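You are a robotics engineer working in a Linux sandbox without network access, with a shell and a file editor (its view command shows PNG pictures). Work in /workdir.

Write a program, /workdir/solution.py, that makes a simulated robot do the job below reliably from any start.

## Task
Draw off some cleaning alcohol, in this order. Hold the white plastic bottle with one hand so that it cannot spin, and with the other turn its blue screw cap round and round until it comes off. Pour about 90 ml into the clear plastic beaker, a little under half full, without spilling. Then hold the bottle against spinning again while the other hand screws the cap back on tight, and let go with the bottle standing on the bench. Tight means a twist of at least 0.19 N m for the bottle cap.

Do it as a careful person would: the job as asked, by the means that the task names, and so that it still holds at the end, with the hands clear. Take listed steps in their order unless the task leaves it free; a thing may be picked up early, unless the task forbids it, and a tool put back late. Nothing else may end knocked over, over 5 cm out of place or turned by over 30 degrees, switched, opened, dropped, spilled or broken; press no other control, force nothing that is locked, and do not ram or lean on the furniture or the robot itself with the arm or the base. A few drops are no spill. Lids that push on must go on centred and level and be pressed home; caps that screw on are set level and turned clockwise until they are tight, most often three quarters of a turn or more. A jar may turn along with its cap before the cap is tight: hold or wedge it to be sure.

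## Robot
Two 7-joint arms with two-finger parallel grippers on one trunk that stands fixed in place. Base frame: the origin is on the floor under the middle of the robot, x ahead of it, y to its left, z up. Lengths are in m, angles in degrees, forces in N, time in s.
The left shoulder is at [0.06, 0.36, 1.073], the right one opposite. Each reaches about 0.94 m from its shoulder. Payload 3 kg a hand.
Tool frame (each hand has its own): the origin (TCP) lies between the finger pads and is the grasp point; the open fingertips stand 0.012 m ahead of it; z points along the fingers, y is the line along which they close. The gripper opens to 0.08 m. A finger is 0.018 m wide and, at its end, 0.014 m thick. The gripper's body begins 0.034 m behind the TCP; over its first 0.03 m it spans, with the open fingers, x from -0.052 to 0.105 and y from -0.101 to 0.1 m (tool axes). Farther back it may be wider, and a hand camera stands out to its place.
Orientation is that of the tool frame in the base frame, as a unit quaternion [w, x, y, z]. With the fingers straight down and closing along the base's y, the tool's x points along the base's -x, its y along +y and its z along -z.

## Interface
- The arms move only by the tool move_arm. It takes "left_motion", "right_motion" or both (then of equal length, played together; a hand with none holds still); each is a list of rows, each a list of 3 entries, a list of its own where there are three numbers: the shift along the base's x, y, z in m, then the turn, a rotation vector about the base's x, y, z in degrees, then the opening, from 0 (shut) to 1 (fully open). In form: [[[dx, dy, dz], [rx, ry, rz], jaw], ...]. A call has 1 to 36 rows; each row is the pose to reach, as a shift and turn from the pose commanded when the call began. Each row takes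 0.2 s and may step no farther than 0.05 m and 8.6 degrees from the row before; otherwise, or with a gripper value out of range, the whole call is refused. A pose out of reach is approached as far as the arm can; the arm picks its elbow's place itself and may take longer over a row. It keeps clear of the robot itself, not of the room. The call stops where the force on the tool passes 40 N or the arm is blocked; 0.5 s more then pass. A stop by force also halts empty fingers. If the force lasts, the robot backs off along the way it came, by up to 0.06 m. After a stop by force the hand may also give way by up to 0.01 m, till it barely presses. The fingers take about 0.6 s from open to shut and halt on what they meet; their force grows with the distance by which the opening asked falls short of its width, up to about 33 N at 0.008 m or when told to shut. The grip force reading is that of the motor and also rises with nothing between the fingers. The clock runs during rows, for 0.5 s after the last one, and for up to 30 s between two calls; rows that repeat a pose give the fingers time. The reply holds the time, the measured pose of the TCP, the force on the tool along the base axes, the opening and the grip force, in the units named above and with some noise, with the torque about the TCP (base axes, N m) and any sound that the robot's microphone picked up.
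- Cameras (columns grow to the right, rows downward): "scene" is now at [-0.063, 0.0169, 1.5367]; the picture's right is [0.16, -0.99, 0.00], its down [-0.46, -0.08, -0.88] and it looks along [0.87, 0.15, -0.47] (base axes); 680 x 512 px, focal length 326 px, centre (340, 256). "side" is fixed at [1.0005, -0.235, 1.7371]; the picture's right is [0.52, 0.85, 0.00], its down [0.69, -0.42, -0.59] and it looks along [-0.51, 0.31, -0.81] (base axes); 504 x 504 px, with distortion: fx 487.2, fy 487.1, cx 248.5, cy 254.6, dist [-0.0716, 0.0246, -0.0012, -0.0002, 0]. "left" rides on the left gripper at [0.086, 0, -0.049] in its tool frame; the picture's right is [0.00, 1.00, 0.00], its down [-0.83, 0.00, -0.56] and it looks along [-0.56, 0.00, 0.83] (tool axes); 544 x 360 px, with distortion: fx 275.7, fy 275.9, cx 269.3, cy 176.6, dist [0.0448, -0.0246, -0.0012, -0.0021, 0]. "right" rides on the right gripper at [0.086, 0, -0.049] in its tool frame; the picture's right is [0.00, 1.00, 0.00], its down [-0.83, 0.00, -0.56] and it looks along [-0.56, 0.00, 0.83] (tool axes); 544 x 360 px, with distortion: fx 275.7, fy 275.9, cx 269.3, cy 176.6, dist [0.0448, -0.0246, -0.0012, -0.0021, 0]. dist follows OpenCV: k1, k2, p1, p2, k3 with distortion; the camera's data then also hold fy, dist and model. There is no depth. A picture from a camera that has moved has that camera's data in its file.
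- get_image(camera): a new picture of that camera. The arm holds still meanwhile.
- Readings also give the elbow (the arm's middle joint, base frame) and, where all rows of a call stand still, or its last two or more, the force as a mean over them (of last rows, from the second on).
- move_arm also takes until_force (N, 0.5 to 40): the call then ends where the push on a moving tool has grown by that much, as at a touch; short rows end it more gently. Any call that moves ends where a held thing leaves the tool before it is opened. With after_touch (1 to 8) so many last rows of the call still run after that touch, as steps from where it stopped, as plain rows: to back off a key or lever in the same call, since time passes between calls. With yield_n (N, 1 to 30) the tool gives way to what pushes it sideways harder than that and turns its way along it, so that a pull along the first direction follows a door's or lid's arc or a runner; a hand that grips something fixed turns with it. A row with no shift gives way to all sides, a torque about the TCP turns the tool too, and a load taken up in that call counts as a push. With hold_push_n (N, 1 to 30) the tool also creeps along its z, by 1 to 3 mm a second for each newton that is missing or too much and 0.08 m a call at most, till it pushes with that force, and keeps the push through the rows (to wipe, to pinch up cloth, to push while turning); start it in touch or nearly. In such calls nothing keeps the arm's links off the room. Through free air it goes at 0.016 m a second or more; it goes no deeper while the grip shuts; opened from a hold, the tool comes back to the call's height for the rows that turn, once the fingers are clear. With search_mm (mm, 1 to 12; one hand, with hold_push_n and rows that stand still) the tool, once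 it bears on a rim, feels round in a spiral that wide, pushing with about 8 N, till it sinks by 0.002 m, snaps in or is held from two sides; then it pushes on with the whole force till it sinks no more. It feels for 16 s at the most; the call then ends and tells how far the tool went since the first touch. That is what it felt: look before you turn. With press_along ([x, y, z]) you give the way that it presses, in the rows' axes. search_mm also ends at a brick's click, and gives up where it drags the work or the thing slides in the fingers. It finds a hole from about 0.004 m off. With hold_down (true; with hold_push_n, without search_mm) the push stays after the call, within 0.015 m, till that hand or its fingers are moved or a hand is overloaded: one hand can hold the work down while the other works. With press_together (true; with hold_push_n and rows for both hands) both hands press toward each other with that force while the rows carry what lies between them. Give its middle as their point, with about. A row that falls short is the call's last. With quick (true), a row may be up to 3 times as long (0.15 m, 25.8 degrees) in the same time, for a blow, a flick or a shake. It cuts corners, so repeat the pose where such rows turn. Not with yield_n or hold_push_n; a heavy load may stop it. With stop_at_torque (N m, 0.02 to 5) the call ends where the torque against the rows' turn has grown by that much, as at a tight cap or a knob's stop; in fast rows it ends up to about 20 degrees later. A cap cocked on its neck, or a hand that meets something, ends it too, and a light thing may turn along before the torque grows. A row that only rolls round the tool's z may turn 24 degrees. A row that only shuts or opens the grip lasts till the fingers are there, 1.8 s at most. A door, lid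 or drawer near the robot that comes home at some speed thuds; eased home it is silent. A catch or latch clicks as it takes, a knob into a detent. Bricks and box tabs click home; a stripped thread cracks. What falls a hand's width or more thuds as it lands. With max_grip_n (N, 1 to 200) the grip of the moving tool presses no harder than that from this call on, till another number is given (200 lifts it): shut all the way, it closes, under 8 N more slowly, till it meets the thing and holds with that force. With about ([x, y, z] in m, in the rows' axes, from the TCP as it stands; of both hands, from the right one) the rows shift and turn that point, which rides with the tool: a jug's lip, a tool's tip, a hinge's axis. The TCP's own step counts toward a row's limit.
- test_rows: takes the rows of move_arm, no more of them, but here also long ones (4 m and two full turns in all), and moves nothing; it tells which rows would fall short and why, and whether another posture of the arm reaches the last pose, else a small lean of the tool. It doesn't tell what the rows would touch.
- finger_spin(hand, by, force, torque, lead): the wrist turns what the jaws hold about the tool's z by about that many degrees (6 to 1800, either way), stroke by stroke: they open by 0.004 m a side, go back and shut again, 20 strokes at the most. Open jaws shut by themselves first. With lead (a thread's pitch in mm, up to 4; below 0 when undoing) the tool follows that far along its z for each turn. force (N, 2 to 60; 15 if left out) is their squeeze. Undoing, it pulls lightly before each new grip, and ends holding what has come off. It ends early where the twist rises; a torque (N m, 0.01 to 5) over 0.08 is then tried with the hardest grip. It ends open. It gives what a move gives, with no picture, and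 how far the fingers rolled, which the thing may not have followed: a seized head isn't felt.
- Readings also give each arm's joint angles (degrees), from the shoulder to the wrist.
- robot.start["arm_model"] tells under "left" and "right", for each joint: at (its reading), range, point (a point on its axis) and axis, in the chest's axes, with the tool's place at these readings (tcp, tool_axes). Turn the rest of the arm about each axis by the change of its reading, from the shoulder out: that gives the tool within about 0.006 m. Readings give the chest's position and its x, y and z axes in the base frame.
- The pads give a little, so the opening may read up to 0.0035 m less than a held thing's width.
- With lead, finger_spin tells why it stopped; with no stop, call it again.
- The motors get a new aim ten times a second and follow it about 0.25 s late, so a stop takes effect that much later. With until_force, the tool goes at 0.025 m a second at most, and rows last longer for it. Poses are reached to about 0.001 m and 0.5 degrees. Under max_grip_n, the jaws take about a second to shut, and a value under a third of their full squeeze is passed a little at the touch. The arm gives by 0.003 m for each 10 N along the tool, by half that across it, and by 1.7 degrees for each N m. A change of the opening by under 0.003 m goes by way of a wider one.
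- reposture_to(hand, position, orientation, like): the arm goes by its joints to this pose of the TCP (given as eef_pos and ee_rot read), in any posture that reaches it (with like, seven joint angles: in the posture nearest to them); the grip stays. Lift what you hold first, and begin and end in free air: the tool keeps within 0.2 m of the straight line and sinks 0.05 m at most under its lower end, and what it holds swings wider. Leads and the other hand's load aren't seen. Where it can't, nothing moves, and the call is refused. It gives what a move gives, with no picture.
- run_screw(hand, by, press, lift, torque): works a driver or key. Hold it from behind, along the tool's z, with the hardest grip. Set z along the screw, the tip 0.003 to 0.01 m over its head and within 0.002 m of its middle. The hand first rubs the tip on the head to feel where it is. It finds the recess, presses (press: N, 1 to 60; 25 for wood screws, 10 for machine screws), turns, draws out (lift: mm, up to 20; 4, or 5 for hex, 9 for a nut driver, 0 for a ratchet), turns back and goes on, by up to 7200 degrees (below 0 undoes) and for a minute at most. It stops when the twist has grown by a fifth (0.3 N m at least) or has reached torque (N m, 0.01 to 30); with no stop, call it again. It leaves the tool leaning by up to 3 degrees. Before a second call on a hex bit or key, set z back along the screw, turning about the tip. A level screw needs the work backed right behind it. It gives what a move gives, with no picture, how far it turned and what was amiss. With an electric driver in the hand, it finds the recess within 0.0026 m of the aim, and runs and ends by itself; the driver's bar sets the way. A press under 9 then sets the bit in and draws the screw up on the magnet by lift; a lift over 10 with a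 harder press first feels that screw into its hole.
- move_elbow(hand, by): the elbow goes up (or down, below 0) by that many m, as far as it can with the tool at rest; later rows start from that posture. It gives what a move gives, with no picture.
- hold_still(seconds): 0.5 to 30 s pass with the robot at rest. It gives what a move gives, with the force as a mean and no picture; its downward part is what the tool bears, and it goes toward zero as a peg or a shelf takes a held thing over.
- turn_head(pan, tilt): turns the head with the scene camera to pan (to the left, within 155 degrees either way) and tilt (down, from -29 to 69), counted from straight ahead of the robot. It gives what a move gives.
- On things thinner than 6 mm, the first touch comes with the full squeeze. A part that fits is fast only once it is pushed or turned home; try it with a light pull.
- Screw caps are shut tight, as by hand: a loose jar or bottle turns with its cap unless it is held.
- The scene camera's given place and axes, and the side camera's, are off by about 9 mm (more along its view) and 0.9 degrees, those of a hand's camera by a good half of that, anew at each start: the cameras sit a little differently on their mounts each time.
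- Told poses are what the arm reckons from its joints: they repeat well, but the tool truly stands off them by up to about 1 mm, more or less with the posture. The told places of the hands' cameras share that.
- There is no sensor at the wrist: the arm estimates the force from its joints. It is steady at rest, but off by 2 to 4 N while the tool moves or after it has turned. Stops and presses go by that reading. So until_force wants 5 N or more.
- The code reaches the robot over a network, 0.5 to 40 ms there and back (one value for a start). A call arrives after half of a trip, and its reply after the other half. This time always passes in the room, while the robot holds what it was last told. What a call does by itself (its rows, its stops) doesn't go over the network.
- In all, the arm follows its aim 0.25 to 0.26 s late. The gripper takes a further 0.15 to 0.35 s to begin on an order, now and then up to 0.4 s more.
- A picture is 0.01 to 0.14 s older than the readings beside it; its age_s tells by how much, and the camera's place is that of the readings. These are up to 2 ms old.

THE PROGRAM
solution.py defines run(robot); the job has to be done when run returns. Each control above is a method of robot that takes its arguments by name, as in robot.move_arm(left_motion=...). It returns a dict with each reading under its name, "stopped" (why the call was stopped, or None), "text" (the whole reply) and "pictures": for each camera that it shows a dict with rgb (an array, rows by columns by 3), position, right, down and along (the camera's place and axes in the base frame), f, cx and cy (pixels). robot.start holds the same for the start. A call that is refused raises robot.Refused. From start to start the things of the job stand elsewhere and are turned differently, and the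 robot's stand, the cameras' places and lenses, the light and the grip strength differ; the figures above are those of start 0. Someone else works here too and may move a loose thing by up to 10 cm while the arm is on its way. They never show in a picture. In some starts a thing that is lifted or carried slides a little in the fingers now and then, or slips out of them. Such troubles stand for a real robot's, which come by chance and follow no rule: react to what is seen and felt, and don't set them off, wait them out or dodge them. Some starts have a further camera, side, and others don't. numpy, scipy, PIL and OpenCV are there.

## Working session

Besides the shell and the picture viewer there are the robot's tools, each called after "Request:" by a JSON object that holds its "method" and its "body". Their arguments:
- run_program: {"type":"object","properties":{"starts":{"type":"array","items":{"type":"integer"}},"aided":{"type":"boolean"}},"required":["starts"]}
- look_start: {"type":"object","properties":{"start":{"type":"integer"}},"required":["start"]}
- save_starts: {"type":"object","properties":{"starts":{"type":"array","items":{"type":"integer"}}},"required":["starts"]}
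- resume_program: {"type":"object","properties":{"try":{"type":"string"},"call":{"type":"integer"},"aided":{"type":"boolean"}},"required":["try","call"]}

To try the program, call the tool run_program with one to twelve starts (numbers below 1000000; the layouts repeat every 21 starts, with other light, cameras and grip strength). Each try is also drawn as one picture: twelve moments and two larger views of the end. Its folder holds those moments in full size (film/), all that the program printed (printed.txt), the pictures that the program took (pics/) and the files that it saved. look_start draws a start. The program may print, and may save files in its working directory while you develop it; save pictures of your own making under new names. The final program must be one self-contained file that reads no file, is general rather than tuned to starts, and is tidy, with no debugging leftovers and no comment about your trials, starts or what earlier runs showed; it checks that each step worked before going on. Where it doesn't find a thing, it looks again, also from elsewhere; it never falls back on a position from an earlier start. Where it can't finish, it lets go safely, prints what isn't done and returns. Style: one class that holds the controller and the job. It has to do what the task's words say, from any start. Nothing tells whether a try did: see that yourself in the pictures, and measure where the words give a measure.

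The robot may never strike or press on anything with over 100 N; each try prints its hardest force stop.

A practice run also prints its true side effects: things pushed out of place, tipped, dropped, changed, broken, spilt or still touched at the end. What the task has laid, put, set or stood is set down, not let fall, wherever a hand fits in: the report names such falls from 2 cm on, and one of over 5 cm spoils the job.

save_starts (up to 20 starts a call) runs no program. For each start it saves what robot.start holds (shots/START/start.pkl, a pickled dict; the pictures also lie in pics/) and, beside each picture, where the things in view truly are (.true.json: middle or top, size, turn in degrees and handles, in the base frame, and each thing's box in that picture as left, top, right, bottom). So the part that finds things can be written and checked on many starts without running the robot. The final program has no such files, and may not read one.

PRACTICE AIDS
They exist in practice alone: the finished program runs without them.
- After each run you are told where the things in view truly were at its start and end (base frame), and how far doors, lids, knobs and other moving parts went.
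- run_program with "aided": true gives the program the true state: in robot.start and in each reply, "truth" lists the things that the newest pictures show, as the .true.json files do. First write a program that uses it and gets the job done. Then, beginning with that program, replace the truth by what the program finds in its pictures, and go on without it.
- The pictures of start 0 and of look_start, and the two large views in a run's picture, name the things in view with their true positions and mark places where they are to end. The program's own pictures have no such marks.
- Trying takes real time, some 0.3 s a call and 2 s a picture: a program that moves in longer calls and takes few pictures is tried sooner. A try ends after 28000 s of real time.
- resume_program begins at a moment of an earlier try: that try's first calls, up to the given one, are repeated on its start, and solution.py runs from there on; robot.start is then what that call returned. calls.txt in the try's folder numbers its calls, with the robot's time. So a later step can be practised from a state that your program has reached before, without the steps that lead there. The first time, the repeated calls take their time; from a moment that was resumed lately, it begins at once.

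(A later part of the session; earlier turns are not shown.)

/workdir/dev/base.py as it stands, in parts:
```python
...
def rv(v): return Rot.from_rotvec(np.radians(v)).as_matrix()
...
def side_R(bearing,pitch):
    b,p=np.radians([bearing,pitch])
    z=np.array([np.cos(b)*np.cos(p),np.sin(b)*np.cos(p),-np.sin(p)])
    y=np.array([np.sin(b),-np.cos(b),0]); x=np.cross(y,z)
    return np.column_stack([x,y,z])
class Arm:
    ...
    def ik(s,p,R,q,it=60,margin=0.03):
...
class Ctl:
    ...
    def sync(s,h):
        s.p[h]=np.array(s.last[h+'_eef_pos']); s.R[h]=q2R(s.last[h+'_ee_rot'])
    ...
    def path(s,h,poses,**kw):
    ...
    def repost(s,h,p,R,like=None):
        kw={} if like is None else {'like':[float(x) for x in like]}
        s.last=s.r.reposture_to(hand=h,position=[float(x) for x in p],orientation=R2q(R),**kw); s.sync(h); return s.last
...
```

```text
start 0.0 None B ([0.61, 0.19, 0.976], 0) [-150.0, -166.0, 242.0] K [0.827, -0.106, 0.942] w 0.08 0.0 []
right 2.0 None B ([0.61, 0.19, 0.976], 0) [-150.0, -166.0, 242.0] K [0.827, -0.106, 0.942] w 0.08 0.1 []
pre 6.5 None B ([0.61, 0.19, 0.976], 0) [-141.0, -0.0, 121.0] K [0.827, -0.106, 0.942] w 0.08 0.0 []
pre 7.9 None B ([0.61, 0.19, 0.976], 0) [-31.0, -0.0, 100.0] K [0.827, -0.106, 0.942] w 0.08 0.1 []
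pre 8.8 None B ([0.61, 0.19, 0.976], 0) [9.0, -0.0, 60.0] K [0.827, -0.106, 0.942] w 0.08 0.1 []
at 10.8 None B ([0.61, 0.19, 0.976], 0) [9.0, -0.0, 0.0] K [0.827, -0.106, 0.942] w 0.08 0.0 []
shut 12.5 None B ([0.61, 0.19, 0.976], 0) [9.0, 0.0, 0.0] K [0.827, -0.106, 0.942] w 0.0566 40.7 []
lift 13.8 None B ([0.61, 0.19, 1.006], 0) [9.0, 0.0, -0.0] K [0.827, -0.106, 0.942] w 0.0566 40.8 []
a 15.8 None B ([0.61, 0.29, 1.006], 0) [9.0, 0.0, 0.0] K [0.827, -0.106, 0.942] w 0.0563 38.8 []
b 17.7 None B ([0.61, 0.19, 1.005], 0) [8.0, -0.0, 0.0] K [0.827, -0.106, 0.942] w 0.0563 38.6 []
a 19.7 None B ([0.61, 0.289, 1.006], 0) [9.0, 0.0, 1.0] K [0.827, -0.106, 0.942] w 0.0563 38.4 []
b 21.6 None B ([0.61, 0.19, 1.005], 0) [8.0, -0.0, 0.0] K [0.827, -0.106, 0.942] w 0.056 39.2 []
a 23.6 None B ([0.61, 0.29, 1.005], 0) [8.0, 0.0, -0.0] K [0.827, -0.106, 0.942] w 0.056 38.1 []
b 25.5 None B ([0.61, 0.189, 1.006], 0) [9.0, 0.0, 1.0] K [0.827, -0.106, 0.942] w 0.056 38.2 []
c 27.5 None B ([0.61, 0.19, 1.096], 0) [9.0, 0.0, -0.0] K [0.827, -0.106, 0.942] w 0.056 38.6 []
d 29.4 None B ([0.61, 0.289, 1.095], 0) [8.0, 1.0, 0.0] K [0.827, -0.106, 0.942] w 0.056 38.2 []
c 31.4 None B ([0.61, 0.189, 1.095], 0) [8.0, 0.0, 1.0] K [0.827, -0.106, 0.942] w 0.056 38.1 []
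d 33.3 None B ([0.61, 0.29, 1.096], 0) [9.0, 0.0, 0.0] K [0.827, -0.106, 0.942] w 0.056 38.2 []
c 35.3 None B ([0.61, 0.19, 1.096], 0) [9.0, 0.0, 0.0] K [0.827, -0.106, 0.942] w 0.056 38.4 []
d 37.2 None B ([0.61, 0.29, 1.095], 0) [8.0, 0.0, 0.0] K [0.827, -0.106, 0.942] w 0.056 39.1 []
down 39.6 None B ([0.61, 0.29, 0.976], 0) [9.0, 0.0, 0.0] K [0.827, -0.106, 0.942] w 0.056 38.6 []
end 41.9 None B ([0.616, 0.298, 0.976], 0) [9.0, -10.0, 75.0] K [0.827, -0.106, 0.942] w 0.08 0.1 []

start 22: the program ran to its end; ended at 41 s after 22 calls; force stops 0; side effects: none; picture: runs/009_start22/film.png
truly, at the start (base frame, m): isopropanol bottle middle [0.637, 0.166, 0.976], turned 14.0 degrees; plastic beaker middle [0.913, -0.151, 0.942], turned 69.0 degrees; bottle cap middle [0.637, 0.166, 1.045], turned 14.0 degrees; parts scale tare button middle [0.662, -0.255, 0.921], slid to -0.0 (shut 0.0, open 0.002); parts scale middle [0.748, -0.2, 0.911], turned -90.0 degrees; brass spacer middle [0.771, -0.4, 0.906], turned 15.0 degrees
truly, at the end (base frame, m): isopropanol bottle middle [0.638, 0.266, 0.976], turned 13.0 degrees; plastic beaker middle [0.913, -0.151, 0.942], turned 69.0 degrees; bottle cap middle [0.638, 0.266, 1.045], turned 13.0 degrees; left rework bench drawer middle [0.746, 0.179, 0.778], slid to 0.0 (shut 0.0, open 0.415); safety goggles middle [0.948, 0.4, 0.939], turned -70.0 degrees; parts scale tare button middle [0.662, -0.255, 0.921], slid to -0.0 (shut 0.0, open 0.002)
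truly, parts that move: parts scale tare button slides from 0 (shut) to 2 (open) mm: -0 at the start, -0 to -0 on the way, -0 at the end; left rework bench drawer slides from 0 (shut) to 415 (open) mm: 0 at the start, 0 to 0 on the way, 0 at the end
start 0.0 None B ([0.637, 0.166, 0.976], 0) [-65.0, -119.0, 242.0] K [0.913, -0.151, 0.942] w 0.0801 0.1 []
right 1.6 None B ([0.637, 0.166, 0.976], 0) [-66.0, -119.0, 242.0] K [0.913, -0.151, 0.942] w 0.0801 0.1 []
pre 6.1 None B ([0.637, 0.166, 0.976], 0) [-141.0, 0.0, 120.0] K [0.913, -0.151, 0.942] w 0.0801 0.1 []
pre 7.4 None B ([0.637, 0.166, 0.976], 0) [-31.0, -0.0, 100.0] K [0.913, -0.151, 0.942] w 0.0801 0.1 []
pre 8.4 None B ([0.637, 0.166, 0.976], 0) [9.0, -0.0, 60.0] K [0.913, -0.151, 0.942] w 0.0801 0.1 []
at 10.3 None B ([0.637, 0.166, 0.976], 0) [9.0, -1.0, -0.0] K [0.913, -0.151, 0.942] w 0.0801 0.0 []
shut 11.9 None B ([0.637, 0.166, 0.976], 0) [9.0, -0.0, -0.0] K [0.913, -0.151, 0.942] w 0.0563 32.1 []
lift 13.3 None B ([0.638, 0.166, 1.006], 0) [9.0, -1.0, 1.0] K [0.913, -0.151, 0.942] w 0.0563 32.6 []
a 15.2 None B ([0.637, 0.266, 1.006], 0) [10.0, -0.0, -0.0] K [0.913, -0.151, 0.942] w 0.0563 31.7 []
b 17.1 None B ([0.637, 0.166, 1.007], 0) [10.0, -0.0, -0.0] K [0.913, -0.151, 0.942] w 0.0563 31.5 []
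a 19.1 None B ([0.637, 0.266, 1.006], 0) [9.0, -0.0, 0.0] K [0.913, -0.151, 0.942] w 0.0563 32.3 []
b 21.0 None B ([0.637, 0.166, 1.006], 0) [9.0, -1.0, 0.0] K [0.913, -0.151, 0.942] w 0.0563 31.5 []
a 22.9 None B ([0.638, 0.266, 1.006], 0) [9.0, -1.0, -0.0] K [0.913, -0.151, 0.942] w 0.0563 32.1 []
b 24.8 None B ([0.638, 0.166, 1.006], 0) [9.0, -1.0, 0.0] K [0.913, -0.151, 0.942] w 0.0563 31.3 []
c 26.9 None B ([0.638, 0.166, 1.097], 0) [10.0, -1.0, 0.0] K [0.913, -0.151, 0.942] w 0.0563 31.6 []
d 28.9 None B ([0.638, 0.267, 1.096], 0) [9.0, -1.0, -0.0] K [0.913, -0.151, 0.942] w 0.0563 32.0 []
c 30.8 None B ([0.638, 0.166, 1.096], 0) [9.0, -1.0, 0.0] K [0.913, -0.151, 0.942] w 0.0563 31.9 []
d 32.7 None B ([0.637, 0.266, 1.096], 0) [9.0, -0.0, -0.0] K [0.913, -0.151, 0.942] w 0.0563 32.9 []
c 34.6 None B ([0.638, 0.166, 1.096], 0) [9.0, -1.0, 0.0] K [0.913, -0.151, 0.942] w 0.0563 32.1 []
d 36.6 None B ([0.638, 0.266, 1.096], 0) [9.0, -0.0, -0.0] K [0.913, -0.151, 0.942] w 0.0563 32.0 []
down 38.9 None B ([0.638, 0.266, 0.976], 0) [9.0, -1.0, 0.0] K [0.913, -0.151, 0.942] w 0.0563 32.3 []
end 41.2 None B ([0.638, 0.266, 0.976], 0) [9.0, -1.0, 80.0] K [0.913, -0.151, 0.942] w 0.0801 0.1 []

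start 33: the program ran to its end; ended at 42 s after 22 calls; force stops 1, the hardest at 40 N; side effects: none; picture: runs/009_start33/film.png
truly, at the start (base frame, m): isopropanol bottle middle [0.657, 0.022, 0.976], turned -172.0 degrees; plastic beaker middle [0.634, -0.181, 0.942], turned -112.0 degrees; bottle cap middle [0.657, 0.022, 1.045], turned -172.0 degrees; parts scale tare button middle [0.712, -0.305, 0.921], slid to -0.0 (shut 0.0, open 0.002); parts scale middle [0.798, -0.25, 0.911], turned -90.0 degrees; brass spacer middle [0.821, -0.45, 0.906], turned 15.0 degrees; brass spacer middle [0.787, -0.515, 0.906], turned 62.0 degrees
truly, at the end (base frame, m): isopropanol bottle middle [0.658, 0.122, 0.976], turned -170.0 degrees; plastic beaker middle [0.634, -0.181, 0.942], turned -112.0 degrees; bottle cap middle [0.658, 0.122, 1.045], turned -170.0 degrees; pliers middle [0.878, 0.095, 0.91], turned -60.0 degrees; left rework bench drawer middle [0.796, 0.129, 0.778], slid to 0.0 (shut 0.0, open 0.415); safety goggles middle [0.998, 0.35, 0.939], turned -70.0 degrees; parts scale tare button middle [0.712, -0.305, 0.921], slid to -0.0 (shut 0.0, open 0.002)
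truly, parts that move: parts scale tare button slides from 0 (shut) to 2 (open) mm: -0 at the start, -0 to -0 on the way, -0 at the end; left rework bench drawer slides from 0 (shut) to 415 (open) mm: 0 at the start, 0 to 0 on the way, 0 at the end
161.0, -123.0, 283.0] K [0.634, -0.181, 0.942] w 0.08 0.0 []
pre 6.3 None B ([0.657, 0.022, 0.976], 0) [-141.0, -0.0, 121.0] K [0.634, -0.181, 0.942] w 0.08 0.0 []
pre 7.6 None B ([0.657, 0.022, 0.976], 0) [-31.0, -1.0, 100.0] K [0.634, -0.181, 0.942] w 0.08 0.1 []
pre 8.5 None B ([0.657, 0.022, 0.976], 0) [9.0, -0.0, 60.0] K [0.634, -0.181, 0.942] w 0.08 0.1 []
at 10.2 None B ([0.657, 0.022, 0.976], 0) [10.0, -0.0, 0.0] K [0.634, -0.181, 0.942] w 0.08 0.1 []
shut 12.1 None B ([0.657, 0.022, 0.976], 0) [10.0, -0.0, 0.0] K [0.634, -0.181, 0.942] w 0.0561 30.2 []
lift 14.1 None B ([0.657, 0.022, 0.976], 0) [-21.0, -0.0, 1.0] K [0.634, -0.181, 0.942] w 0.0558 30.0 []
a 16.1 None B ([0.657, 0.122, 0.976], 0) [-21.0, -0.0, 0.0] K [0.634, -0.181, 0.942] w 0.0558 29.7 []
b 18.0 None B ([0.657, 0.022, 0.976], 0) [-21.0, 0.0, 0.0] K [0.634, -0.181, 0.942] w 0.0558 29.8 []
a 19.9 None B ([0.657, 0.122, 0.977], 0) [-20.0, -0.0, 0.0] K [0.634, -0.181, 0.942] w 0.0558 30.4 []
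b 21.8 None B ([0.657, 0.022, 0.976], 0) [-21.0, -0.0, 0.0] K [0.634, -0.181, 0.942] w 0.0558 30.2 []
a 23.7 None B ([0.657, 0.122, 0.976], 0) [-20.0, -0.0, 0.0] K [0.634, -0.181, 0.942] w 0.0558 29.2 []
b 25.6 None B ([0.657, 0.022, 0.976], 0) [-21.0, 0.0, 0.0] K [0.634, -0.181, 0.942] w 0.0558 29.8 []
c 27.6 None B ([0.657, 0.022, 1.066], 0) [-21.0, -0.0, 0.0] K [0.634, -0.181, 0.942] w 0.0558 29.9 []
d 29.5 None B ([0.657, 0.122, 1.066], 0) [-20.0, -0.0, -0.0] K [0.634, -0.181, 0.942] w 0.0558 29.8 []
c 31.4 None B ([0.657, 0.022, 1.066], 0) [-20.0, -0.0, 0.0] K [0.634, -0.181, 0.942] w 0.0558 30.1 []
d 33.3 None B ([0.657, 0.123, 1.066], 0) [-20.0, -1.0, 0.0] K [0.634, -0.181, 0.942] w 0.0558 30.2 []
c 35.2 None B ([0.657, 0.022, 1.066], 0) [-20.0, -0.0, -0.0] K [0.634, -0.181, 0.942] w 0.0558 29.8 []
d 37.2 None B ([0.657, 0.122, 1.067], 0) [-20.0, 0.0, 0.0] K [0.634, -0.181, 0.942] w 0.0558 30.2 []
down 39.6 stopped in row 9 (left hand): the force on the tool passed its limit at 40 N (the readings are from after the stop); the commanded pose is now the measured one B ([0.658, 0.122, 0.976], 0) [-17.0, -0.0, -1.0] K [0.634, -0.181, 0.942] w 0.0557 29.4 ['stops so far: 1, the hardest at 40 N', 'stopped in row 9 (left hand): the force on the tool passed its limit at 40 N (the readings are from after the stop); the commanded pose is now the measured one']
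end 41.9 None B ([0.658, 0.122, 0.976], 0) [-18.0, -0.0, 79.0] K [0.634, -0.181, 0.942] w 0.0798 0.1 ['stops so far: 1, the hardest at 40 N']

start 42: the program ran to its end; ended at 42 s after 22 calls; force stops 0; side effects: none; picture: runs/009_start42/film.png
truly, at the start (base frame, m): isopropanol bottle middle [0.61, 0.19, 0.976], turned 91.0 degrees; plastic beaker middle [0.827, -0.106, 0.942], turned -100.0 degrees; bottle cap middle [0.61, 0.19, 1.045], turned 91.0 degrees
truly, at the end (base frame, m): isopropanol bottle middle [0.611, 0.29, 0.976], turned 98.0 degrees; plastic beaker middle [0.827, -0.106, 0.942], turned -100.0 degrees; bottle cap middle [0.611, 0.29, 1.045], turned 98.0 degrees; safety goggles middle [0.948, 0.35, 0.939], turned -70.0 degrees; left rework bench drawer middle [0.746, 0.129, 0.778], slid to 0.0 (shut 0.0, open 0.415); parts scale tare button middle [0.662, -0.305, 0.921], slid to -0.0 (shut 0.0, open 0.002); pliers middle [0.873, 0.095, 0.91], turned -60.0 degrees
truly, parts that move: parts scale tare button slides from 0 (shut) to 2 (open) mm: -0 at the start, -0 to -0 on the way, -0 at the end; left rework bench drawer slides from 0 (shut) to 415 (open) mm: 0 at the start, 0 to 0 on the way, 0 at the end
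start 0.0 None B ([0.61, 0.19, 0.976], 0) [-71.0, -166.0, 302.0] K [0.827, -0.106, 0.942] w 0.08 0.0 []
right 2.4 None B ([0.61, 0.19, 0.976], 0) [-72.0, -166.0, 302.0] K [0.827, -0.106, 0.942] w 0.08 0.1 []
pre 6.9 None B ([0.61, 0.19, 0.976], 0) [-141.0, -0.0, 121.0] K [0.827, -0.106, 0.942] w 0.08 0.1 []
pre 8.2 None B ([0.61, 0.19, 0.976], 0) [-31.0, 0.0, 100.0] K [0.827, -0.106, 0.942] w 0.08 0.1 []
pre 9.1 None B ([0.61, 0.19, 0.976], 0) [9.0, -0.0, 60.0] K [0.827, -0.106, 0.942] w 0.08 0.0 []
at 11.0 None B ([0.61, 0.19, 0.976], 0) [9.0, -0.0, 0.0] K [0.827, -0.106, 0.942] w 0.08 0.1 []
shut 12.8 None B ([0.61, 0.19, 0.976], 0) [9.0, -0.0, 0.0] K [0.827, -0.106, 0.942] w 0.057 28.6 []
lift 14.1 None B ([0.61, 0.19, 1.006], 0) [8.0, -0.0, -0.0] K [0.827, -0.106, 0.942] w 0.057 29.2 []
a 16.0 None B ([0.611, 0.29, 1.006], 0) [9.0, -0.0, 1.0] K [0.827, -0.106, 0.942] w 0.057 28.8 []
b 18.4 None B ([0.61, 0.19, 1.005], 0) [8.0, -0.0, 0.0] K [0.827, -0.106, 0.942] w 0.056 29.0 []
a 20.4 None B ([0.61, 0.29, 1.005], 0) [8.0, -0.0, 0.0] K [0.827, -0.106, 0.942] w 0.056 28.8 []
b 22.2 None B ([0.61, 0.19, 1.005], 0) [8.0, 0.0, -0.0] K [0.827, -0.106, 0.942] w 0.056 29.3 []
a 24.1 None B ([0.61, 0.29, 1.005], 0) [8.0, 0.0, 1.0] K [0.827, -0.106, 0.942] w 0.056 29.2 []
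b 26.1 None B ([0.61, 0.19, 1.005], 0) [8.0, 0.0, 0.0] K [0.827, -0.106, 0.942] w 0.056 28.9 []
c 28.0 None B ([0.61, 0.19, 1.095], 0) [8.0, -0.0, 0.0] K [0.827, -0.106, 0.942] w 0.056 29.0 []
d 29.9 None B ([0.61, 0.29, 1.095], 0) [8.0, 0.0, 0.0] K [0.827, -0.106, 0.942] w 0.056 29.3 []
c 31.8 None B ([0.611, 0.19, 1.095], 0) [8.0, -1.0, 0.0] K [0.827, -0.106, 0.942] w 0.056 29.2 []
d 33.7 None B ([0.611, 0.29, 1.096], 0) [9.0, -1.0, 0.0] K [0.827, -0.106, 0.942] w 0.056 29.0 []
c 35.6 None B ([0.61, 0.19, 1.095], 0) [8.0, -0.0, -0.0] K [0.827, -0.106, 0.942] w 0.056 28.6 []
d 37.5 None B ([0.61, 0.29, 1.095], 0) [8.0, -0.0, -0.0] K [0.827, -0.106, 0.942] w 0.056 28.8 []
down 39.8 None B ([0.611, 0.29, 0.976], 0) [8.0, -0.0, 0.0] K [0.827, -0.106, 0.942] w 0.056 28.8 []
end 42.0 None B ([0.611, 0.29, 0.976], 0) [8.0, -1.0, 80.0] K [0.827, -0.106, 0.942] w 0.08 0.1 []

start 43: the program ran to its end; ended at 41 s after 22 calls; force stops 0; side effects: none; picture: runs/009_start43/film.png
truly, at the start (base frame, m): isopropanol bottle middle [0.637, 0.166, 0.976], turned 14.0 degrees; plastic beaker middle [0.913, -0.151, 0.942], turned 69.0 degrees; bottle cap middle [0.637, 0.166, 1.045], turned 14.0 degrees; parts scale tare button middle [0.662, -0.255, 0.921], slid to -0.0 (shut 0.0, open 0.002); parts scale middle [0.748, -0.2, 0.911], turned -90.0 degrees
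truly, at the end (base frame, m): isopropanol bottle middle [0.648, 0.274, 0.976], turned 37.0 degrees; plastic beaker middle [0.913, -0.151, 0.942], turned 69.0 degrees; bottle cap middle [0.648, 0.274, 1.045], turned 37.0 degrees; left rework bench drawer middle [0.746, 0.179, 0.778], slid to 0.0 (shut 0.0, open 0.415); safety goggles middle [0.948, 0.4, 0.939], turned -70.0 degrees; parts scale tare button middle [0.662, -0.255, 0.921], slid to -0.0 (shut 0.0, open 0.002)
truly, parts that move: parts scale tare button slides from 0 (shut) to 2 (open) mm: -0 at the start, -0 to -0 on the way, -0 at the end; left rework bench drawer slides from 0 (shut) to 415 (open) mm: 0 at the start, 0 to 0 on the way, 0 at the end
start 0.0 None B ([0.637, 0.166, 0.976], 0) [-52.0, -130.0, 336.0] K [0.913, -0.151, 0.942] w 0.0802 0.1 []
right 1.8 None B ([0.637, 0.166, 0.976], 0) [-52.0, -130.0, 336.0] K [0.913, -0.151, 0.942] w 0.0802 0.0 []
pre 6.3 None B ([0.637, 0.166, 0.976], 0) [-141.0, 2.0, 120.0] K [0.913, -0.151, 0.942] w 0.0802 0.1 []
pre 7.6 None B ([0.637, 0.166, 0.976], 0) [-31.0, 0.0, 99.0] K [0.913, -0.151, 0.942] w 0.0802 0.1 []
pre 8.6 None B ([0.637, 0.166, 0.976], 0) [9.0, 0.0, 60.0] K [0.913, -0.151, 0.942] w 0.0802 0.1 []
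at 10.5 None B ([0.637, 0.166, 0.976], 0) [9.0, 0.0, 0.0] K [0.913, -0.151, 0.942] w 0.0802 0.1 []
shut 12.1 None B ([0.638, 0.166, 0.976], 0) [9.0, -1.0, 0.0] K [0.913, -0.151, 0.942] w 0.0562 38.4 []
lift 13.4 None B ([0.638, 0.167, 1.006], 0) [10.0, -1.0, -0.0] K [0.913, -0.151, 0.942] w 0.0562 38.3 []
a 15.3 None B ([0.638, 0.267, 1.005], 0) [9.0, -1.0, -0.0] K [0.913, -0.151, 0.942] w 0.0562 38.5 []
b 17.3 None B ([0.638, 0.167, 1.005], 0) [9.0, -1.0, -1.0] K [0.913, -0.151, 0.942] w 0.0562 37.8 []
a 19.2 None B ([0.638, 0.267, 1.006], 0) [9.0, -1.0, -1.0] K [0.913, -0.151, 0.942] w 0.0562 37.9 []
b 21.1 None B ([0.638, 0.167, 1.005], 0) [9.0, -1.0, 0.0] K [0.913, -0.151, 0.942] w 0.0562 38.0 []
a 23.0 None B ([0.638, 0.267, 1.005], 0) [9.0, -1.0, -1.0] K [0.913, -0.151, 0.942] w 0.0562 37.9 []
b 25.0 None B ([0.638, 0.167, 1.006], 0) [9.0, -1.0, -0.0] K [0.913, -0.151, 0.942] w 0.0562 37.9 []
c 26.9 None B ([0.638, 0.167, 1.096], 0) [9.0, -1.0, -0.0] K [0.913, -0.151, 0.942] w 0.0562 37.9 []
d 28.8 None B ([0.638, 0.267, 1.096], 0) [9.0, -1.0, -1.0] K [0.913, -0.151, 0.942] w 0.0562 37.8 []
c 30.7 None B ([0.638, 0.167, 1.096], 0) [10.0, -1.0, -1.0] K [0.913, -0.151, 0.942] w 0.0562 38.0 []
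d 32.7 None B ([0.638, 0.267, 1.096], 0) [9.0, -0.0, -1.0] K [0.913, -0.151, 0.942] w 0.0562 38.4 []
c 34.6 None B ([0.638, 0.167, 1.096], 0) [9.0, -1.0, -0.0] K [0.913, -0.151, 0.942] w 0.0559 37.4 []
d 36.5 None B ([0.638, 0.266, 1.096], 0) [9.0, -1.0, 0.0] K [0.913, -0.151, 0.942] w 0.0559 37.7 []
down 38.8 None B ([0.638, 0.266, 0.976], 0) [9.0, -1.0, 0.0] K [0.913, -0.151, 0.942] w 0.0559 38.2 []
end 41.1 None B ([0.648, 0.274, 0.976], 0) [9.0, -13.0, 77.0] K [0.913, -0.151, 0.942] w 0.0802 0.0 []

start 54: the program ran to its end; ended at 41 s after 22 calls; force stops 0; side effects: none; picture: runs/009_start54/film.png
truly, at the start (base frame, m): isopropanol bottle middle [0.657, 0.022, 0.976], turned -172.0 degrees; plastic beaker middle [0.634, -0.181, 0.942], turned -112.0 degrees; bottle cap middle [0.657, 0.022, 1.045], turned -172.0 degrees; parts scale tare button middle [0.712, -0.305, 0.921], slid to -0.0 (shut 0.0, open 0.002); parts scale middle [0.798, -0.25, 0.911], turned -90.0 degrees; brass spacer middle [0.821, -0.45, 0.906], turned 15.0 degrees; brass spacer middle [0.787, -0.515, 0.906], turned 62.0 degrees; brass spacer middle [0.872, -0.482, 0.906], turned 109.0 degrees
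truly, at the end (base frame, m): isopropanol bottle middle [0.658, 0.122, 0.976], turned -172.0 degrees; plastic beaker middle [0.634, -0.181, 0.942], turned -112.0 degrees; bottle cap middle [0.658, 0.122, 1.045], turned -172.0 degrees; left rework bench drawer middle [0.796, 0.129, 0.778], slid to 0.0 (shut 0.0, open 0.415); pliers middle [0.878, 0.095, 0.91], turned -60.0 degrees; safety goggles middle [0.998, 0.35, 0.939], turned -70.0 degrees; parts scale tare button middle [0.712, -0.305, 0.921], slid to -0.0 (shut 0.0, open 0.002)
truly, parts that move: parts scale tare button slides from 0 (shut) to 2 (open) mm: -0 at the start, -0 to -0 on the way, -0 at the end; left rework bench drawer slides from 0 (shut) to 415 (open) mm: 0 at the start, 0 to 0 on the way, 0 at the end
start 0.0 None B ([0.657, 0.022, 0.976], 0) [-139.0, -144.0, 294.0] K [0.634, -0.181, 0.942] w 0.0801 0.1 []
right 2.0 None B ([0.657, 0.022, 0.976], 0) [-138.0, -144.0, 293.0] K [0.634, -0.181, 0.942] w 0.0801 0.0 []
pre 6.5 None B ([0.657, 0.022, 0.976], 0) [-140.0, 1.0, 121.0] K [0.634, -0.181, 0.942] w 0.0801 0.2 []
pre 7.8 None B ([0.657, 0.022, 0.976], 0) [-31.0, 0.0, 100.0] K [0.634, -0.181, 0.942] w 0.0801 0.1 []
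pre 8.8 None B ([0.657, 0.022, 0.976], 0) [8.0, -0.0, 60.0] K [0.634, -0.181, 0.942] w 0.0801 0.0 []
at 10.5 None B ([0.657, 0.022, 0.976], 0) [9.0, -0.0, 0.0] K [0.634, -0.181, 0.942] w 0.0801 0.0 []
shut 12.3 None B ([0.657, 0.022, 0.976], 0) [9.0, -0.0, 0.0] K [0.634, -0.181, 0.942] w 0.0561 28.7 []
lift 13.6 None B ([0.658, 0.022, 1.006], 0) [9.0, -1.0, 0.0] K [0.634, -0.181, 0.942] w 0.0561 29.2 []
a 15.6 None B ([0.657, 0.121, 1.006], 0) [9.0, 1.0, 0.0] K [0.634, -0.181, 0.942] w 0.0561 29.1 []
b 17.5 None B ([0.657, 0.021, 1.006], 0) [10.0, 0.0, 1.0] K [0.634, -0.181, 0.942] w 0.0561 29.2 []
a 19.4 None B ([0.657, 0.121, 1.006], 0) [9.0, 0.0, 0.0] K [0.634, -0.181, 0.942] w 0.0561 29.3 []
b 21.4 None B ([0.657, 0.021, 1.007], 0) [10.0, -0.0, 1.0] K [0.634, -0.181, 0.942] w 0.0561 28.5 []
a 23.3 None B ([0.657, 0.121, 1.006], 0) [9.0, 0.0, 0.0] K [0.634, -0.181, 0.942] w 0.0561 29.0 []
b 25.2 None B ([0.657, 0.021, 1.006], 0) [10.0, 0.0, 0.0] K [0.634, -0.181, 0.942] w 0.0561 28.4 []
c 27.1 None B ([0.657, 0.021, 1.097], 0) [10.0, 0.0, 1.0] K [0.634, -0.181, 0.942] w 0.0561 29.0 []
d 29.1 None B ([0.658, 0.121, 1.096], 0) [9.0, -0.0, 1.0] K [0.634, -0.181, 0.942] w 0.0561 28.9 []
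c 31.0 None B ([0.657, 0.021, 1.097], 0) [10.0, 0.0, 1.0] K [0.634, -0.181, 0.942] w 0.0561 28.7 []
d 32.9 None B ([0.657, 0.122, 1.096], 0) [9.0, -0.0, 0.0] K [0.634, -0.181, 0.942] w 0.0561 29.0 []
c 34.9 None B ([0.657, 0.022, 1.096], 0) [9.0, -0.0, 0.0] K [0.634, -0.181, 0.942] w 0.0561 28.9 []
d 36.8 None B ([0.657, 0.121, 1.097], 0) [10.0, 0.0, 0.0] K [0.634, -0.181, 0.942] w 0.0561 28.4 []
down 39.1 None B ([0.658, 0.122, 0.976], 0) [9.0, -1.0, 0.0] K [0.634, -0.181, 0.942] w 0.0561 28.7 []
end 41.4 None B ([0.658, 0.122, 0.976], 0) [9.0, -1.0, 81.0] K [0.634, -0.181, 0.942] w 0.0801 0.1 []

start 63: the program ran to its end; ended at 42 s after 22 calls; force stops 0; side effects: none; picture: runs/009_start63/film.png
truly, at the start (base frame, m): isopropanol bottle middle [0.61, 0.19, 0.976], turned 91.0 degrees; plastic beaker middle [0.827, -0.106, 0.942], turned -100.0 degrees; bottle cap middle [0.61, 0.19, 1.045], turned 91.0 degrees; parts scale tare button middle [0.662, -0.305, 0.921], slid to -0.0 (shut 0.0, open 0.002); parts scale middle [0.748, -0.25, 0.911], turned -90.0 degrees
truly, at the end (base frame, m): isopropanol bottle middle [0.61, 0.289, 0.976], turned 92.0 degrees; plastic beaker middle [0.827, -0.106, 0.942], turned -100.0 degrees; bottle cap middle [0.61, 0.289, 1.045], turned 92.0 degrees; safety goggles middle [0.948, 0.35, 0.939], turned -70.0 degrees; left rework bench drawer middle [0.746, 0.129, 0.778], slid to 0.0 (shut 0.0, open 0.415); pliers middle [0.873, 0.095, 0.91], turned -60.0 degrees; parts scale tare button middle [0.662, -0.305, 0.921], slid to -0.0 (shut 0.0, open 0.002)
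truly, parts that move: parts scale tare button slides from 0 (shut) to 2 (open) mm: -0 at the start, -0 to -0 on the way, -0 at the end; left rework bench drawer slides from 0 (shut) to 415 (open) mm: 0 at the start, 0 to 0 on the way, 0 at the end
start 0.0 None B ([0.61, 0.19, 0.976], 0) [-105.0, -200.0, 276.0] K [0.827, -0.106, 0.942] w 0.08 0.0 []
right 2.0 None B ([0.61, 0.19, 0.976], 0) [-105.0, -199.0, 276.0] K [0.827, -0.106, 0.942] w 0.08 0.1 []
pre 6.5 None B ([0.61, 0.19, 0.976], 0) [-141.0, 0.0, 120.0] K [0.827, -0.106, 0.942] w 0.08 0.1 []
pre 7.8 None B ([0.61, 0.19, 0.976], 0) [-31.0, 0.0, 100.0] K [0.827, -0.106, 0.942] w 0.08 0.1 []
pre 8.8 None B ([0.61, 0.19, 0.976], 0) [9.0, 0.0, 59.0] K [0.827, -0.106, 0.942] w 0.08 0.1 []
at 10.7 None B ([0.61, 0.19, 0.976], 0) [9.0, 1.0, -0.0] K [0.827, -0.106, 0.942] w 0.08 0.0 []
shut 12.3 None B ([0.61, 0.19, 0.976], 0) [8.0, 0.0, -0.0] K [0.827, -0.106, 0.942] w 0.0569 38.3 []
lift 13.7 None B ([0.61, 0.19, 1.006], 0) [9.0, 0.0, -0.0] K [0.827, -0.106, 0.942] w 0.0569 38.2 []
a 15.6 None B ([0.61, 0.29, 1.005], 0) [8.0, 0.0, -0.0] K [0.827, -0.106, 0.942] w 0.0569 37.6 []
b 17.5 None B ([0.61, 0.189, 1.005], 0) [9.0, 0.0, 0.0] K [0.827, -0.106, 0.942] w 0.0569 38.3 []
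a 19.5 None B ([0.61, 0.29, 1.006], 0) [9.0, 0.0, 0.0] K [0.827, -0.106, 0.942] w 0.0569 37.9 []
b 21.4 None B ([0.61, 0.19, 1.006], 0) [9.0, 0.0, -0.0] K [0.827, -0.106, 0.942] w 0.0569 38.1 []
a 23.3 None B ([0.61, 0.29, 1.006], 0) [9.0, 0.0, 0.0] K [0.827, -0.106, 0.942] w 0.0569 38.6 []
b 25.3 None B ([0.61, 0.19, 1.005], 0) [8.0, 0.0, 0.0] K [0.827, -0.106, 0.942] w 0.0569 37.7 []
c 27.2 None B ([0.61, 0.19, 1.095], 0) [8.0, 0.0, -0.0] K [0.827, -0.106, 0.942] w 0.0569 38.6 []
d 29.1 None B ([0.61, 0.289, 1.095], 0) [9.0, 1.0, 0.0] K [0.827, -0.106, 0.942] w 0.0569 37.7 []
c 31.1 None B ([0.611, 0.19, 1.095], 0) [8.0, -0.0, -0.0] K [0.827, -0.106, 0.942] w 0.0569 37.3 []
d 33.0 None B ([0.61, 0.289, 1.096], 0) [9.0, 1.0, 0.0] K [0.827, -0.106, 0.942] w 0.0569 38.1 []
c 35.0 None B ([0.61, 0.189, 1.095], 0) [8.0, -0.0, 1.0] K [0.827, -0.106, 0.942] w 0.0569 38.1 []
d 36.9 None B ([0.61, 0.29, 1.096], 0) [9.0, 0.0, 0.0] K [0.827, -0.106, 0.942] w 0.0569 38.0 []
down 39.2 None B ([0.61, 0.289, 0.976], 0) [9.0, 1.0, 0.0] K [0.827, -0.106, 0.942] w 0.0569 38.2 []
end 41.5 None B ([0.61, 0.289, 0.976], 0) [9.0, 0.0, 81.0] K [0.827, -0.106, 0.942] w 0.0798 0.1 []

start 64: the program ran to its end; ended at 42 s after 22 calls; force stops 0; side effects: none; picture: runs/009_start64/film.png
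truly, at the start (base frame, m): isopropanol bottle middle [0.637, 0.166, 0.976], turned 14.0 degrees; plastic beaker middle [0.913, -0.151, 0.942], turned 69.0 degrees; bottle cap middle [0.637, 0.166, 1.045], turned 14.0 degrees; parts scale tare button middle [0.662, -0.255, 0.921], slid to -0.0 (shut 0.0, open 0.002); parts scale middle [0.748, -0.2, 0.911], turned -90.0 degrees
truly, at the end (base frame, m): isopropanol bottle middle [0.645, 0.279, 0.976], turned 48.0 degrees; plastic beaker middle [0.913, -0.151, 0.942], turned 69.0 degrees; bottle cap middle [0.645, 0.279, 1.045], turned 48.0 degrees; left rework bench drawer middle [0.746, 0.179, 0.778], slid to 0.0 (shut 0.0, open 0.415); safety goggles middle [0.948, 0.4, 0.939], turned -70.0 degrees; parts scale tare button middle [0.662, -0.255, 0.921], slid to -0.0 (shut 0.0, open 0.002)
truly, parts that move: parts scale tare button slides from 0 (shut) to 2 (open) mm: -0 at the start, -0 to -0 on the way, -0 at the end; left rework bench drawer slides from 0 (shut) to 415 (open) mm: 0 at the start, 0 to 0 on the way, 0 at the end
start 0.0 None B ([0.637, 0.166, 0.976], 0) [-177.0, -73.0, 252.0] K [0.913, -0.151, 0.942] w 0.08 0.1 []
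right 2.0 None B ([0.637, 0.166, 0.976], 0) [-177.0, -74.0, 252.0] K [0.913, -0.151, 0.942] w 0.08 0.2 []
pre 6.5 None B ([0.637, 0.166, 0.976], 0) [-141.0, 0.0, 120.0] K [0.913, -0.151, 0.942] w 0.08 0.1 []
pre 7.8 None B ([0.637, 0.166, 0.976], 0) [-31.0, 1.0, 100.0] K [0.913, -0.151, 0.942] w 0.08 0.0 []
pre 8.7 None B ([0.637, 0.166, 0.976], 0) [9.0, 0.0, 60.0] K [0.913, -0.151, 0.942] w 0.08 0.0 []
at 10.6 None B ([0.637, 0.166, 0.976], 0) [9.0, 0.0, -0.0] K [0.913, -0.151, 0.942] w 0.08 0.1 []
shut 12.2 None B ([0.637, 0.166, 0.976], 0) [9.0, 0.0, -0.0] K [0.913, -0.151, 0.942] w 0.0562 37.0 []
lift 13.6 None B ([0.637, 0.167, 1.006], 0) [9.0, 0.0, -1.0] K [0.913, -0.151, 0.942] w 0.0562 37.0 []
a 15.5 None B ([0.637, 0.267, 1.006], 0) [9.0, -1.0, -1.0] K [0.913, -0.151, 0.942] w 0.0562 37.2 []
b 17.4 None B ([0.637, 0.167, 1.006], 0) [9.0, 0.0, -0.0] K [0.913, -0.151, 0.942] w 0.0562 37.5 []
a 19.3 None B ([0.637, 0.267, 1.006], 0) [9.0, -1.0, -0.0] K [0.913, -0.151, 0.942] w 0.0562 36.9 []
b 21.2 None B ([0.637, 0.167, 1.006], 0) [9.0, -0.0, -1.0] K [0.913, -0.151, 0.942] w 0.0558 36.0 []
a 23.1 None B ([0.637, 0.266, 1.007], 0) [10.0, -0.0, 0.0] K [0.913, -0.151, 0.942] w 0.0558 36.1 []
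b 25.1 None B ([0.637, 0.166, 1.006], 0) [9.0, -0.0, -0.0] K [0.913, -0.151, 0.942] w 0.0558 35.9 []
c 27.0 None B ([0.637, 0.166, 1.096], 0) [9.0, -0.0, 0.0] K [0.913, -0.151, 0.942] w 0.0558 35.9 []
d 28.9 None B ([0.638, 0.266, 1.096], 0) [9.0, -0.0, 1.0] K [0.913, -0.151, 0.942] w 0.0558 35.7 []
c 30.8 None B ([0.637, 0.166, 1.096], 0) [10.0, 0.0, 0.0] K [0.913, -0.151, 0.942] w 0.0558 36.3 []
d 32.7 None B ([0.637, 0.266, 1.096], 0) [10.0, 0.0, 0.0] K [0.913, -0.151, 0.942] w 0.0558 35.6 []
c 34.6 None B ([0.637, 0.166, 1.096], 0) [9.0, 1.0, 0.0] K [0.913, -0.151, 0.942] w 0.0558 36.3 []
d 36.6 None B ([0.637, 0.266, 1.096], 0) [9.0, 0.0, -0.0] K [0.913, -0.151, 0.942] w 0.0558 36.3 []
down 38.9 None B ([0.638, 0.266, 0.976], 0) [9.0, -1.0, -0.0] K [0.913, -0.151, 0.942] w 0.0558 36.0 []
end 41.9 None B ([0.645, 0.279, 0.976], 0) [9.0, -12.0, 71.0] K [0.913, -0.151, 0.942] w 0.0798 0.2 []

start 75: the program ran to its end; ended at 41 s after 22 calls; force stops 0; side effects: none; picture: runs/009_start75/film.png
truly, at the start (base frame, m): isopropanol bottle middle [0.657, 0.022, 0.976], turned -172.0 degrees; plastic beaker middle [0.634, -0.181, 0.942], turned -112.0 degrees; bottle cap middle [0.657, 0.022, 1.045], turned -172.0 degrees
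truly, at the end (base frame, m): isopropanol bottle middle [0.658, 0.121, 0.976], turned -170.0 degrees; plastic beaker middle [0.634, -0.181, 0.942], turned -112.0 degrees; bottle cap middle [0.658, 0.121, 1.045], turned -170.0 degrees; left rework bench drawer middle [0.796, 0.129, 0.778], slid to 0.0 (shut 0.0, open 0.415); pliers middle [0.878, 0.095, 0.91], turned -60.0 degrees; safety goggles middle [0.998, 0.35, 0.939], turned -70.0 degrees; parts scale tare button middle [0.712, -0.305, 0.921], slid to -0.0 (shut 0.0, open 0.002)
truly, parts that move: parts scale tare button slides from 0 (shut) to 2 (open) mm: -0 at the start, -0 to -0 on the way, -0 at the end; left rework bench drawer slides from 0 (shut) to 415 (open) mm: 0 at the start, 0 to 0 on the way, 0 at the end
start 0.0 None B ([0.657, 0.022, 0.976], 0) [-36.0, -218.0, 294.0] K [0.634, -0.181, 0.942] w 0.08 0.0 []
right 1.4 None B ([0.657, 0.022, 0.976], 0) [-36.0, -218.0, 294.0] K [0.634, -0.181, 0.942] w 0.08 0.0 []
pre 5.9 None B ([0.657, 0.022, 0.976], 0) [-141.0, -0.0, 121.0] K [0.634, -0.181, 0.942] w 0.08 0.1 []
pre 7.2 None B ([0.657, 0.022, 0.976], 0) [-31.0, 0.0, 100.0] K [0.634, -0.181, 0.942] w 0.08 0.0 []
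pre 8.2 None B ([0.657, 0.022, 0.976], 0) [9.0, -1.0, 60.0] K [0.634, -0.181, 0.942] w 0.08 0.0 []
at 9.9 None B ([0.657, 0.022, 0.976], 0) [9.0, -0.0, 0.0] K [0.634, -0.181, 0.942] w 0.08 0.1 []
shut 11.5 None B ([0.657, 0.022, 0.976], 0) [9.0, -0.0, 0.0] K [0.634, -0.181, 0.942] w 0.0558 34.9 []
lift 12.9 None B ([0.657, 0.022, 1.006], 0) [9.0, -0.0, -0.0] K [0.634, -0.181, 0.942] w 0.0558 34.6 []
a 14.8 None B ([0.657, 0.121, 1.006], 0) [9.0, 0.0, 0.0] K [0.634, -0.181, 0.942] w 0.0558 35.2 []
b 16.7 None B ([0.657, 0.022, 1.006], 0) [9.0, -0.0, 0.0] K [0.634, -0.181, 0.942] w 0.0558 34.5 []
a 18.7 None B ([0.657, 0.122, 1.006], 0) [9.0, -0.0, 1.0] K [0.634, -0.181, 0.942] w 0.0558 35.0 []
b 20.6 None B ([0.657, 0.022, 1.006], 0) [9.0, 0.0, 0.0] K [0.634, -0.181, 0.942] w 0.0558 34.6 []
a 22.5 None B ([0.657, 0.122, 1.006], 0) [9.0, -0.0, -0.0] K [0.634, -0.181, 0.942] w 0.0562 35.2 []
b 24.4 None B ([0.657, 0.022, 1.006], 0) [9.0, -0.0, 0.0] K [0.634, -0.181, 0.942] w 0.0562 34.7 []
c 26.4 None B ([0.657, 0.022, 1.095], 0) [9.0, 0.0, 0.0] K [0.634, -0.181, 0.942] w 0.0562 35.1 []
d 28.3 None B ([0.657, 0.122, 1.096], 0) [9.0, -0.0, 0.0] K [0.634, -0.181, 0.942] w 0.0562 34.9 []
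c 30.2 None B ([0.658, 0.022, 1.095], 0) [9.0, -0.0, 0.0] K [0.634, -0.181, 0.942] w 0.0562 35.6 []
d 32.1 None B ([0.657, 0.122, 1.096], 0) [9.0, 0.0, -0.0] K [0.634, -0.181, 0.942] w 0.0562 34.9 []
c 34.2 None B ([0.657, 0.021, 1.096], 0) [10.0, 0.0, 1.0] K [0.634, -0.181, 0.942] w 0.0558 34.5 []
d 36.1 None B ([0.657, 0.122, 1.096], 0) [9.0, 0.0, 0.0] K [0.634, -0.181, 0.942] w 0.0558 34.2 []
down 38.5 None B ([0.658, 0.121, 0.976], 0) [9.0, 0.0, 1.0] K [0.634, -0.181, 0.942] w 0.0558 34.4 []
end 40.7 None B ([0.658, 0.121, 0.976], 0) [9.0, -0.0, 81.0] K [0.634, -0.181, 0.942] w 0.0796 0.1 []
```

```bash
cd /workdir; cat > dev/e6.py <<'E'
def run(robot):
    c=Ctl(robot); L=[]; out=open('log.txt','w')
    c.go('right',[0.4,-0.45,1.25])
    h='left'; A=c.arm[h]; sh=np.array([0.06,0.36])
    def P(xy,d,z=1.08,pitch=0,roll=0):
        v=np.array(xy)-sh; a=np.degrees(np.arctan2(v[1],v[0]))
        return np.r_[xy,z],side_R(a+d,pitch)@rv([0,0,roll])
    def go(p,R,**k):
        q0=c.last[h+'_joint angles']; p0,R0=c.p[h],c.R[h]; t=c.last['clock']
        o=c.go(h,p,R,**k); L.append((q0,p0,R0,p,R,o[h+'_joint angles']))
        print(np.round(p,3),np.round((o[h+'_eef_pos']-p)*1000,1),o[h+'_joint angles'],round(o['clock']-t,1),o['stopped'],[l for l in o['text'].split('\n') if not l.startswith(('left_','right_','chest','head','clock','left joints'))],file=out)
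        if np.linalg.norm(o[h+'_eef_pos']-p)>0.003: c.sync(h)
    for f in (1,-1):
        p,R=P([0.62,0.15],-f*45,1.15)
        q,e=A.ik(p,R,np.radians([20,0,0,125,f*120,60,f*30]))
        o=c.repost(h,p,R,np.degrees(q[0])); print('repost',np.degrees(q[0]).round(1),o['text'].replace('\n',' | ')[:330],file=out)
        go(*P([0.8,0.2],-f*45)); go(*P([0.65,0.0],-f*35)); go(*P([0.65,0.0],-f*75)); go(*P([0.85,0.0],-f*35))
        go(*P([0.85,0.0],-f*30,pitch=20,roll=45));go(*P([0.85,0.0],-f*30,pitch=25,roll=90)); go(*P([0.88,0.0],-f*30,pitch=25,roll=90),step=0.003)
        go(*P([0.85,0.0],-f*30,pitch=20,roll=45)); go(*P([0.85,0.0],-f*35)); go(*P([0.7,0.0],-f*50))
        go(*P([0.7,0.0],-f*50,pitch=20,roll=45));go(*P([0.7,0.0],-f*50,pitch=35,roll=90)); go(*P([0.7,0.0],-f*50))
        go(*P([0.7,0.0],-f*50,pitch=20,roll=-45));go(*P([0.7,0.0],-f*50,pitch=25,roll=-90)); go(*P([0.7,0.0],-f*50))
        go(*P([0.62,0.15],-f*45,1.15))
    pickle.dump(L,open('L.pkl','wb')); out.close()
E
cat dev/base.py dev/e6.py > solution.py
```

```text
(no output)
```

Request:
{"method": "run_program", "body": {"starts": [9], "aided": true}}

```text
start 9: the program ran to its end; ended at 87 s after 37 calls; force stops 0; side effects: ipa bottle tipped; picture: runs/010_start9/film.png
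truly, at the start (base frame, m): isopropanol bottle middle [0.78, -0.095, 0.976], turned 65.0 degrees; plastic beaker middle [0.885, -0.022, 0.942], turned 14.0 degrees; bottle cap middle [0.78, -0.095, 1.045], turned 65.0 degrees; parts scale tare button middle [0.712, -0.355, 0.921], slid to -0.0 (shut 0.0, open 0.002)
truly, at the end (base frame, m): isopropanol bottle middle [0.74, -0.003, 0.931], turned 22.0 degrees; plastic beaker middle [0.885, -0.022, 0.942], turned 14.0 degrees; bottle cap middle [0.715, 0.062, 0.931], turned 22.0 degrees; left rework bench drawer middle [0.796, 0.079, 0.778], slid to 0.0 (shut 0.0, open 0.415); safety goggles middle [0.998, 0.3, 0.939], turned -70.0 degrees
truly, parts that move: parts scale tare button slides from 0 (shut) to 2 (open) mm: -0 at the start, -0 to -0 on the way, -0 at the end; left rework bench drawer slides from 0 (shut) to 415 (open) mm: 0 at the start, 0 to 0 on the way, 0 at the end
```

```bash
cd /workdir; grep -v "None \[\]" runs/010*/log.txt | cut -c1-400; cat > dev/fitik.py <<'E'
import sys; sys.path.insert(0,'dev')
from base import *
import glob
st=pickle.load(open('shots/9/start.pkl','rb')); A=Arm(st,'left')
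L=pickle.load(open(glob.glob('runs/010*/L.pkl')[0],'rb'))
np.set_printoptions(suppress=True,linewidth=200)
for q0,p0,R0,p,R,q1 in L:
    q=np.radians(q0); w=Rot.from_matrix(R@R0.T).as_rotvec()
    for k in range(1,21): q,e=A.ik(p0+(p-p0)*k/20,Rot.from_rotvec(w*k/20).as_matrix()@R0,q,it=4)
    print(np.round(q1).astype(int),(np.degrees(q[0])-q1).round(0).astype(int))
E
python3 dev/fitik.py
cat > dev/e7.py <<'E'
def run(robot):
    c=Ctl(robot)
    def log(tag):
        b=[t for t in c.last['truth'] if t['name']=='isopropanol bottle'][0]; print(tag,c.last['clock'],b['centre'],b['yaw'],b['tilt'],c.last['left_gripper_width'])
    log('s'); c.go('left',jaw=1); log('open'); c.last=robot.hold_still(seconds=1); log('wait')
    c.go('left',c.p['left']-0.08*c.R['left'][:,2]); log('end')
E
cat dev/base.py dev/e7.py > solution.py
```

```text
repost [ 13.3  -2.1  -6.7 131.6 110.8  66.4  46. ] clock: 5.5 | left_eef_pos: [0.6198, 0.1506, 1.1501] | left_ee_rot: [0.382, 0.595, -0.382, 0.595] | left_contact_force: [-0.8, 0.4, 3.7] | left_wrist_torque: [0.39, 0.0, 0.11] | left_gripper_width: 0.0801 | left_grip_force: 0.0 | left_joint angles: [12.6, -2.2, -6.1, 131.7, 110.9, 66.4, 46.0] | left_elbow: [0.1299, 0.3531, 1.392]
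[0.7  0.   1.08] [-1.3 -0.6 -1.6] [25.3, 22.7, -5.4, 100.9, 90.1, 54.0, 118.8] 1.2 None ['left hand out of reach, approached as far as the arm can: row 3 (row 3: joint 7 at its end (1 is at the shoulder); short by 0.002 m and 8.0 degrees)']
repost [  27.3   -2.2    7.2  131.6 -110.8   66.4  -46. ] clock: 48.5 | left_eef_pos: [0.6201, 0.1489, 1.1504] | left_ee_rot: [-0.15, 0.692, 0.152, 0.689] | left_contact_force: [0.9, -3.2, -3.5] | left_wrist_torque: [-0.02, -0.02, 0.63] | left_gripper_width: 0.0801 | left_grip_force: 0.1 | left_joint angles: [23.2, -2.2, 11.4, 131.4, -110.3, 66.1, -46.2] | left_elbow: [0.1171, 0.318, 1
[  8  28  -8 100 115  66  47] [ 1  0 -1  0  1  0  0]
[ 19  15   4 118 125  58  36] [ 1  0 -1  0  0  0  0]
[15 33 -1 93 89 93 54] [-2  0  2  0  0 -1  0]
[ 20  46  -2  72 118  48  53] [ 0  0  0  0  1  0 -1]
[ 30  44 -12  70  97  34  33] [ 1  0 -1  0  1  0  0]
[ 34  45 -17  69  90  35  -3] [-1  0  2  0 -1  0  0]
[ 32  52 -18  58  86  36   4] [ 0  0  0  0  1  0 -1]
[ 30  44 -12  70  97  34  33] [ 1  0 -1  0  1  0  0]
[ 20  46  -1  72 118  48  52] [-1  0  1  0  0 -1  0]
[ 17  27   0 103 109  69  47] [0 0 0 0 0 0 0]
[ 23  23  -4 100  90  55  18] [ 1  0 -1  0  0  0  0]
[ 27  22  -5  98  70  49 -11] [ 1  0 -1  0  1  0  0]
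[ 16  27   2 103 108  68  47] [-1  0  1  0  0  0  0]
[ 20  23   0 100  89  54 108] [ 1  0 -1  0  0  0  0]
[ 25  23  -5 101  90  54 119] [ 4  0 -4 -1 -5  0 -2]
[ 19  28  -3 101 106  74  15] [ 2 -2 -1  2  4 -4 33]
[ 12   0  -7 130 107  72  13] [ 0 -2  1  2  3 -5 33]
[  21   28    2  100 -114   64  -46] [-3  0  4  0 -1  1 -1]
[  31   15   10  119 -127   60  -37] [0 0 0 0 0 0 0]
[ 40  33  12  94 -94  96 -53] [0 0 0 0 0 0 0]
[  25   45    8   73 -122   50  -53] [ 1  0 -1 -1  1  0  0]
[  20   44   10   70  -96   33 -123] [-1  0  1  0 -1  1  0]
[  18   44   12   69  -87   33 -178] [ 0  0  1  0 -1  1  1]
[  18   51   13   58  -83   34 -184] [0 0 0 0 0 0 0]
[  20   44    9   70  -96   33 -122] [ 1  0 -1  0  1  0 -1]
[  27   45    4   72 -121   49  -52] [-1  0  1  0  0  0  0]
[  34   26    8  104 -112   71  -47] [ 1  0 -1 -1  1  0  0]
[  30   23   10  101  -92   56 -107] [0 0 0 0 1 1 0]
[  24   23   14   98  -73   50 -168] [0 0 0 0 0 1 0]
[  34   27    9  103 -111   72  -48] [0 0 0 0 0 0 0]
[ 27  23  14 101 -93  58 -18] [0 0 1 0 0 0 0]
[ 26  23  14 100 -87  56  23] [ 0  0  0  0  0 -1  0]
[  34   26    8  103 -111   71  -48] [ 1  0 -1  0  1  0  0]
[  29   -2    5  132 -112   66  -46] [0 0 0 0 1 0 0]
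```

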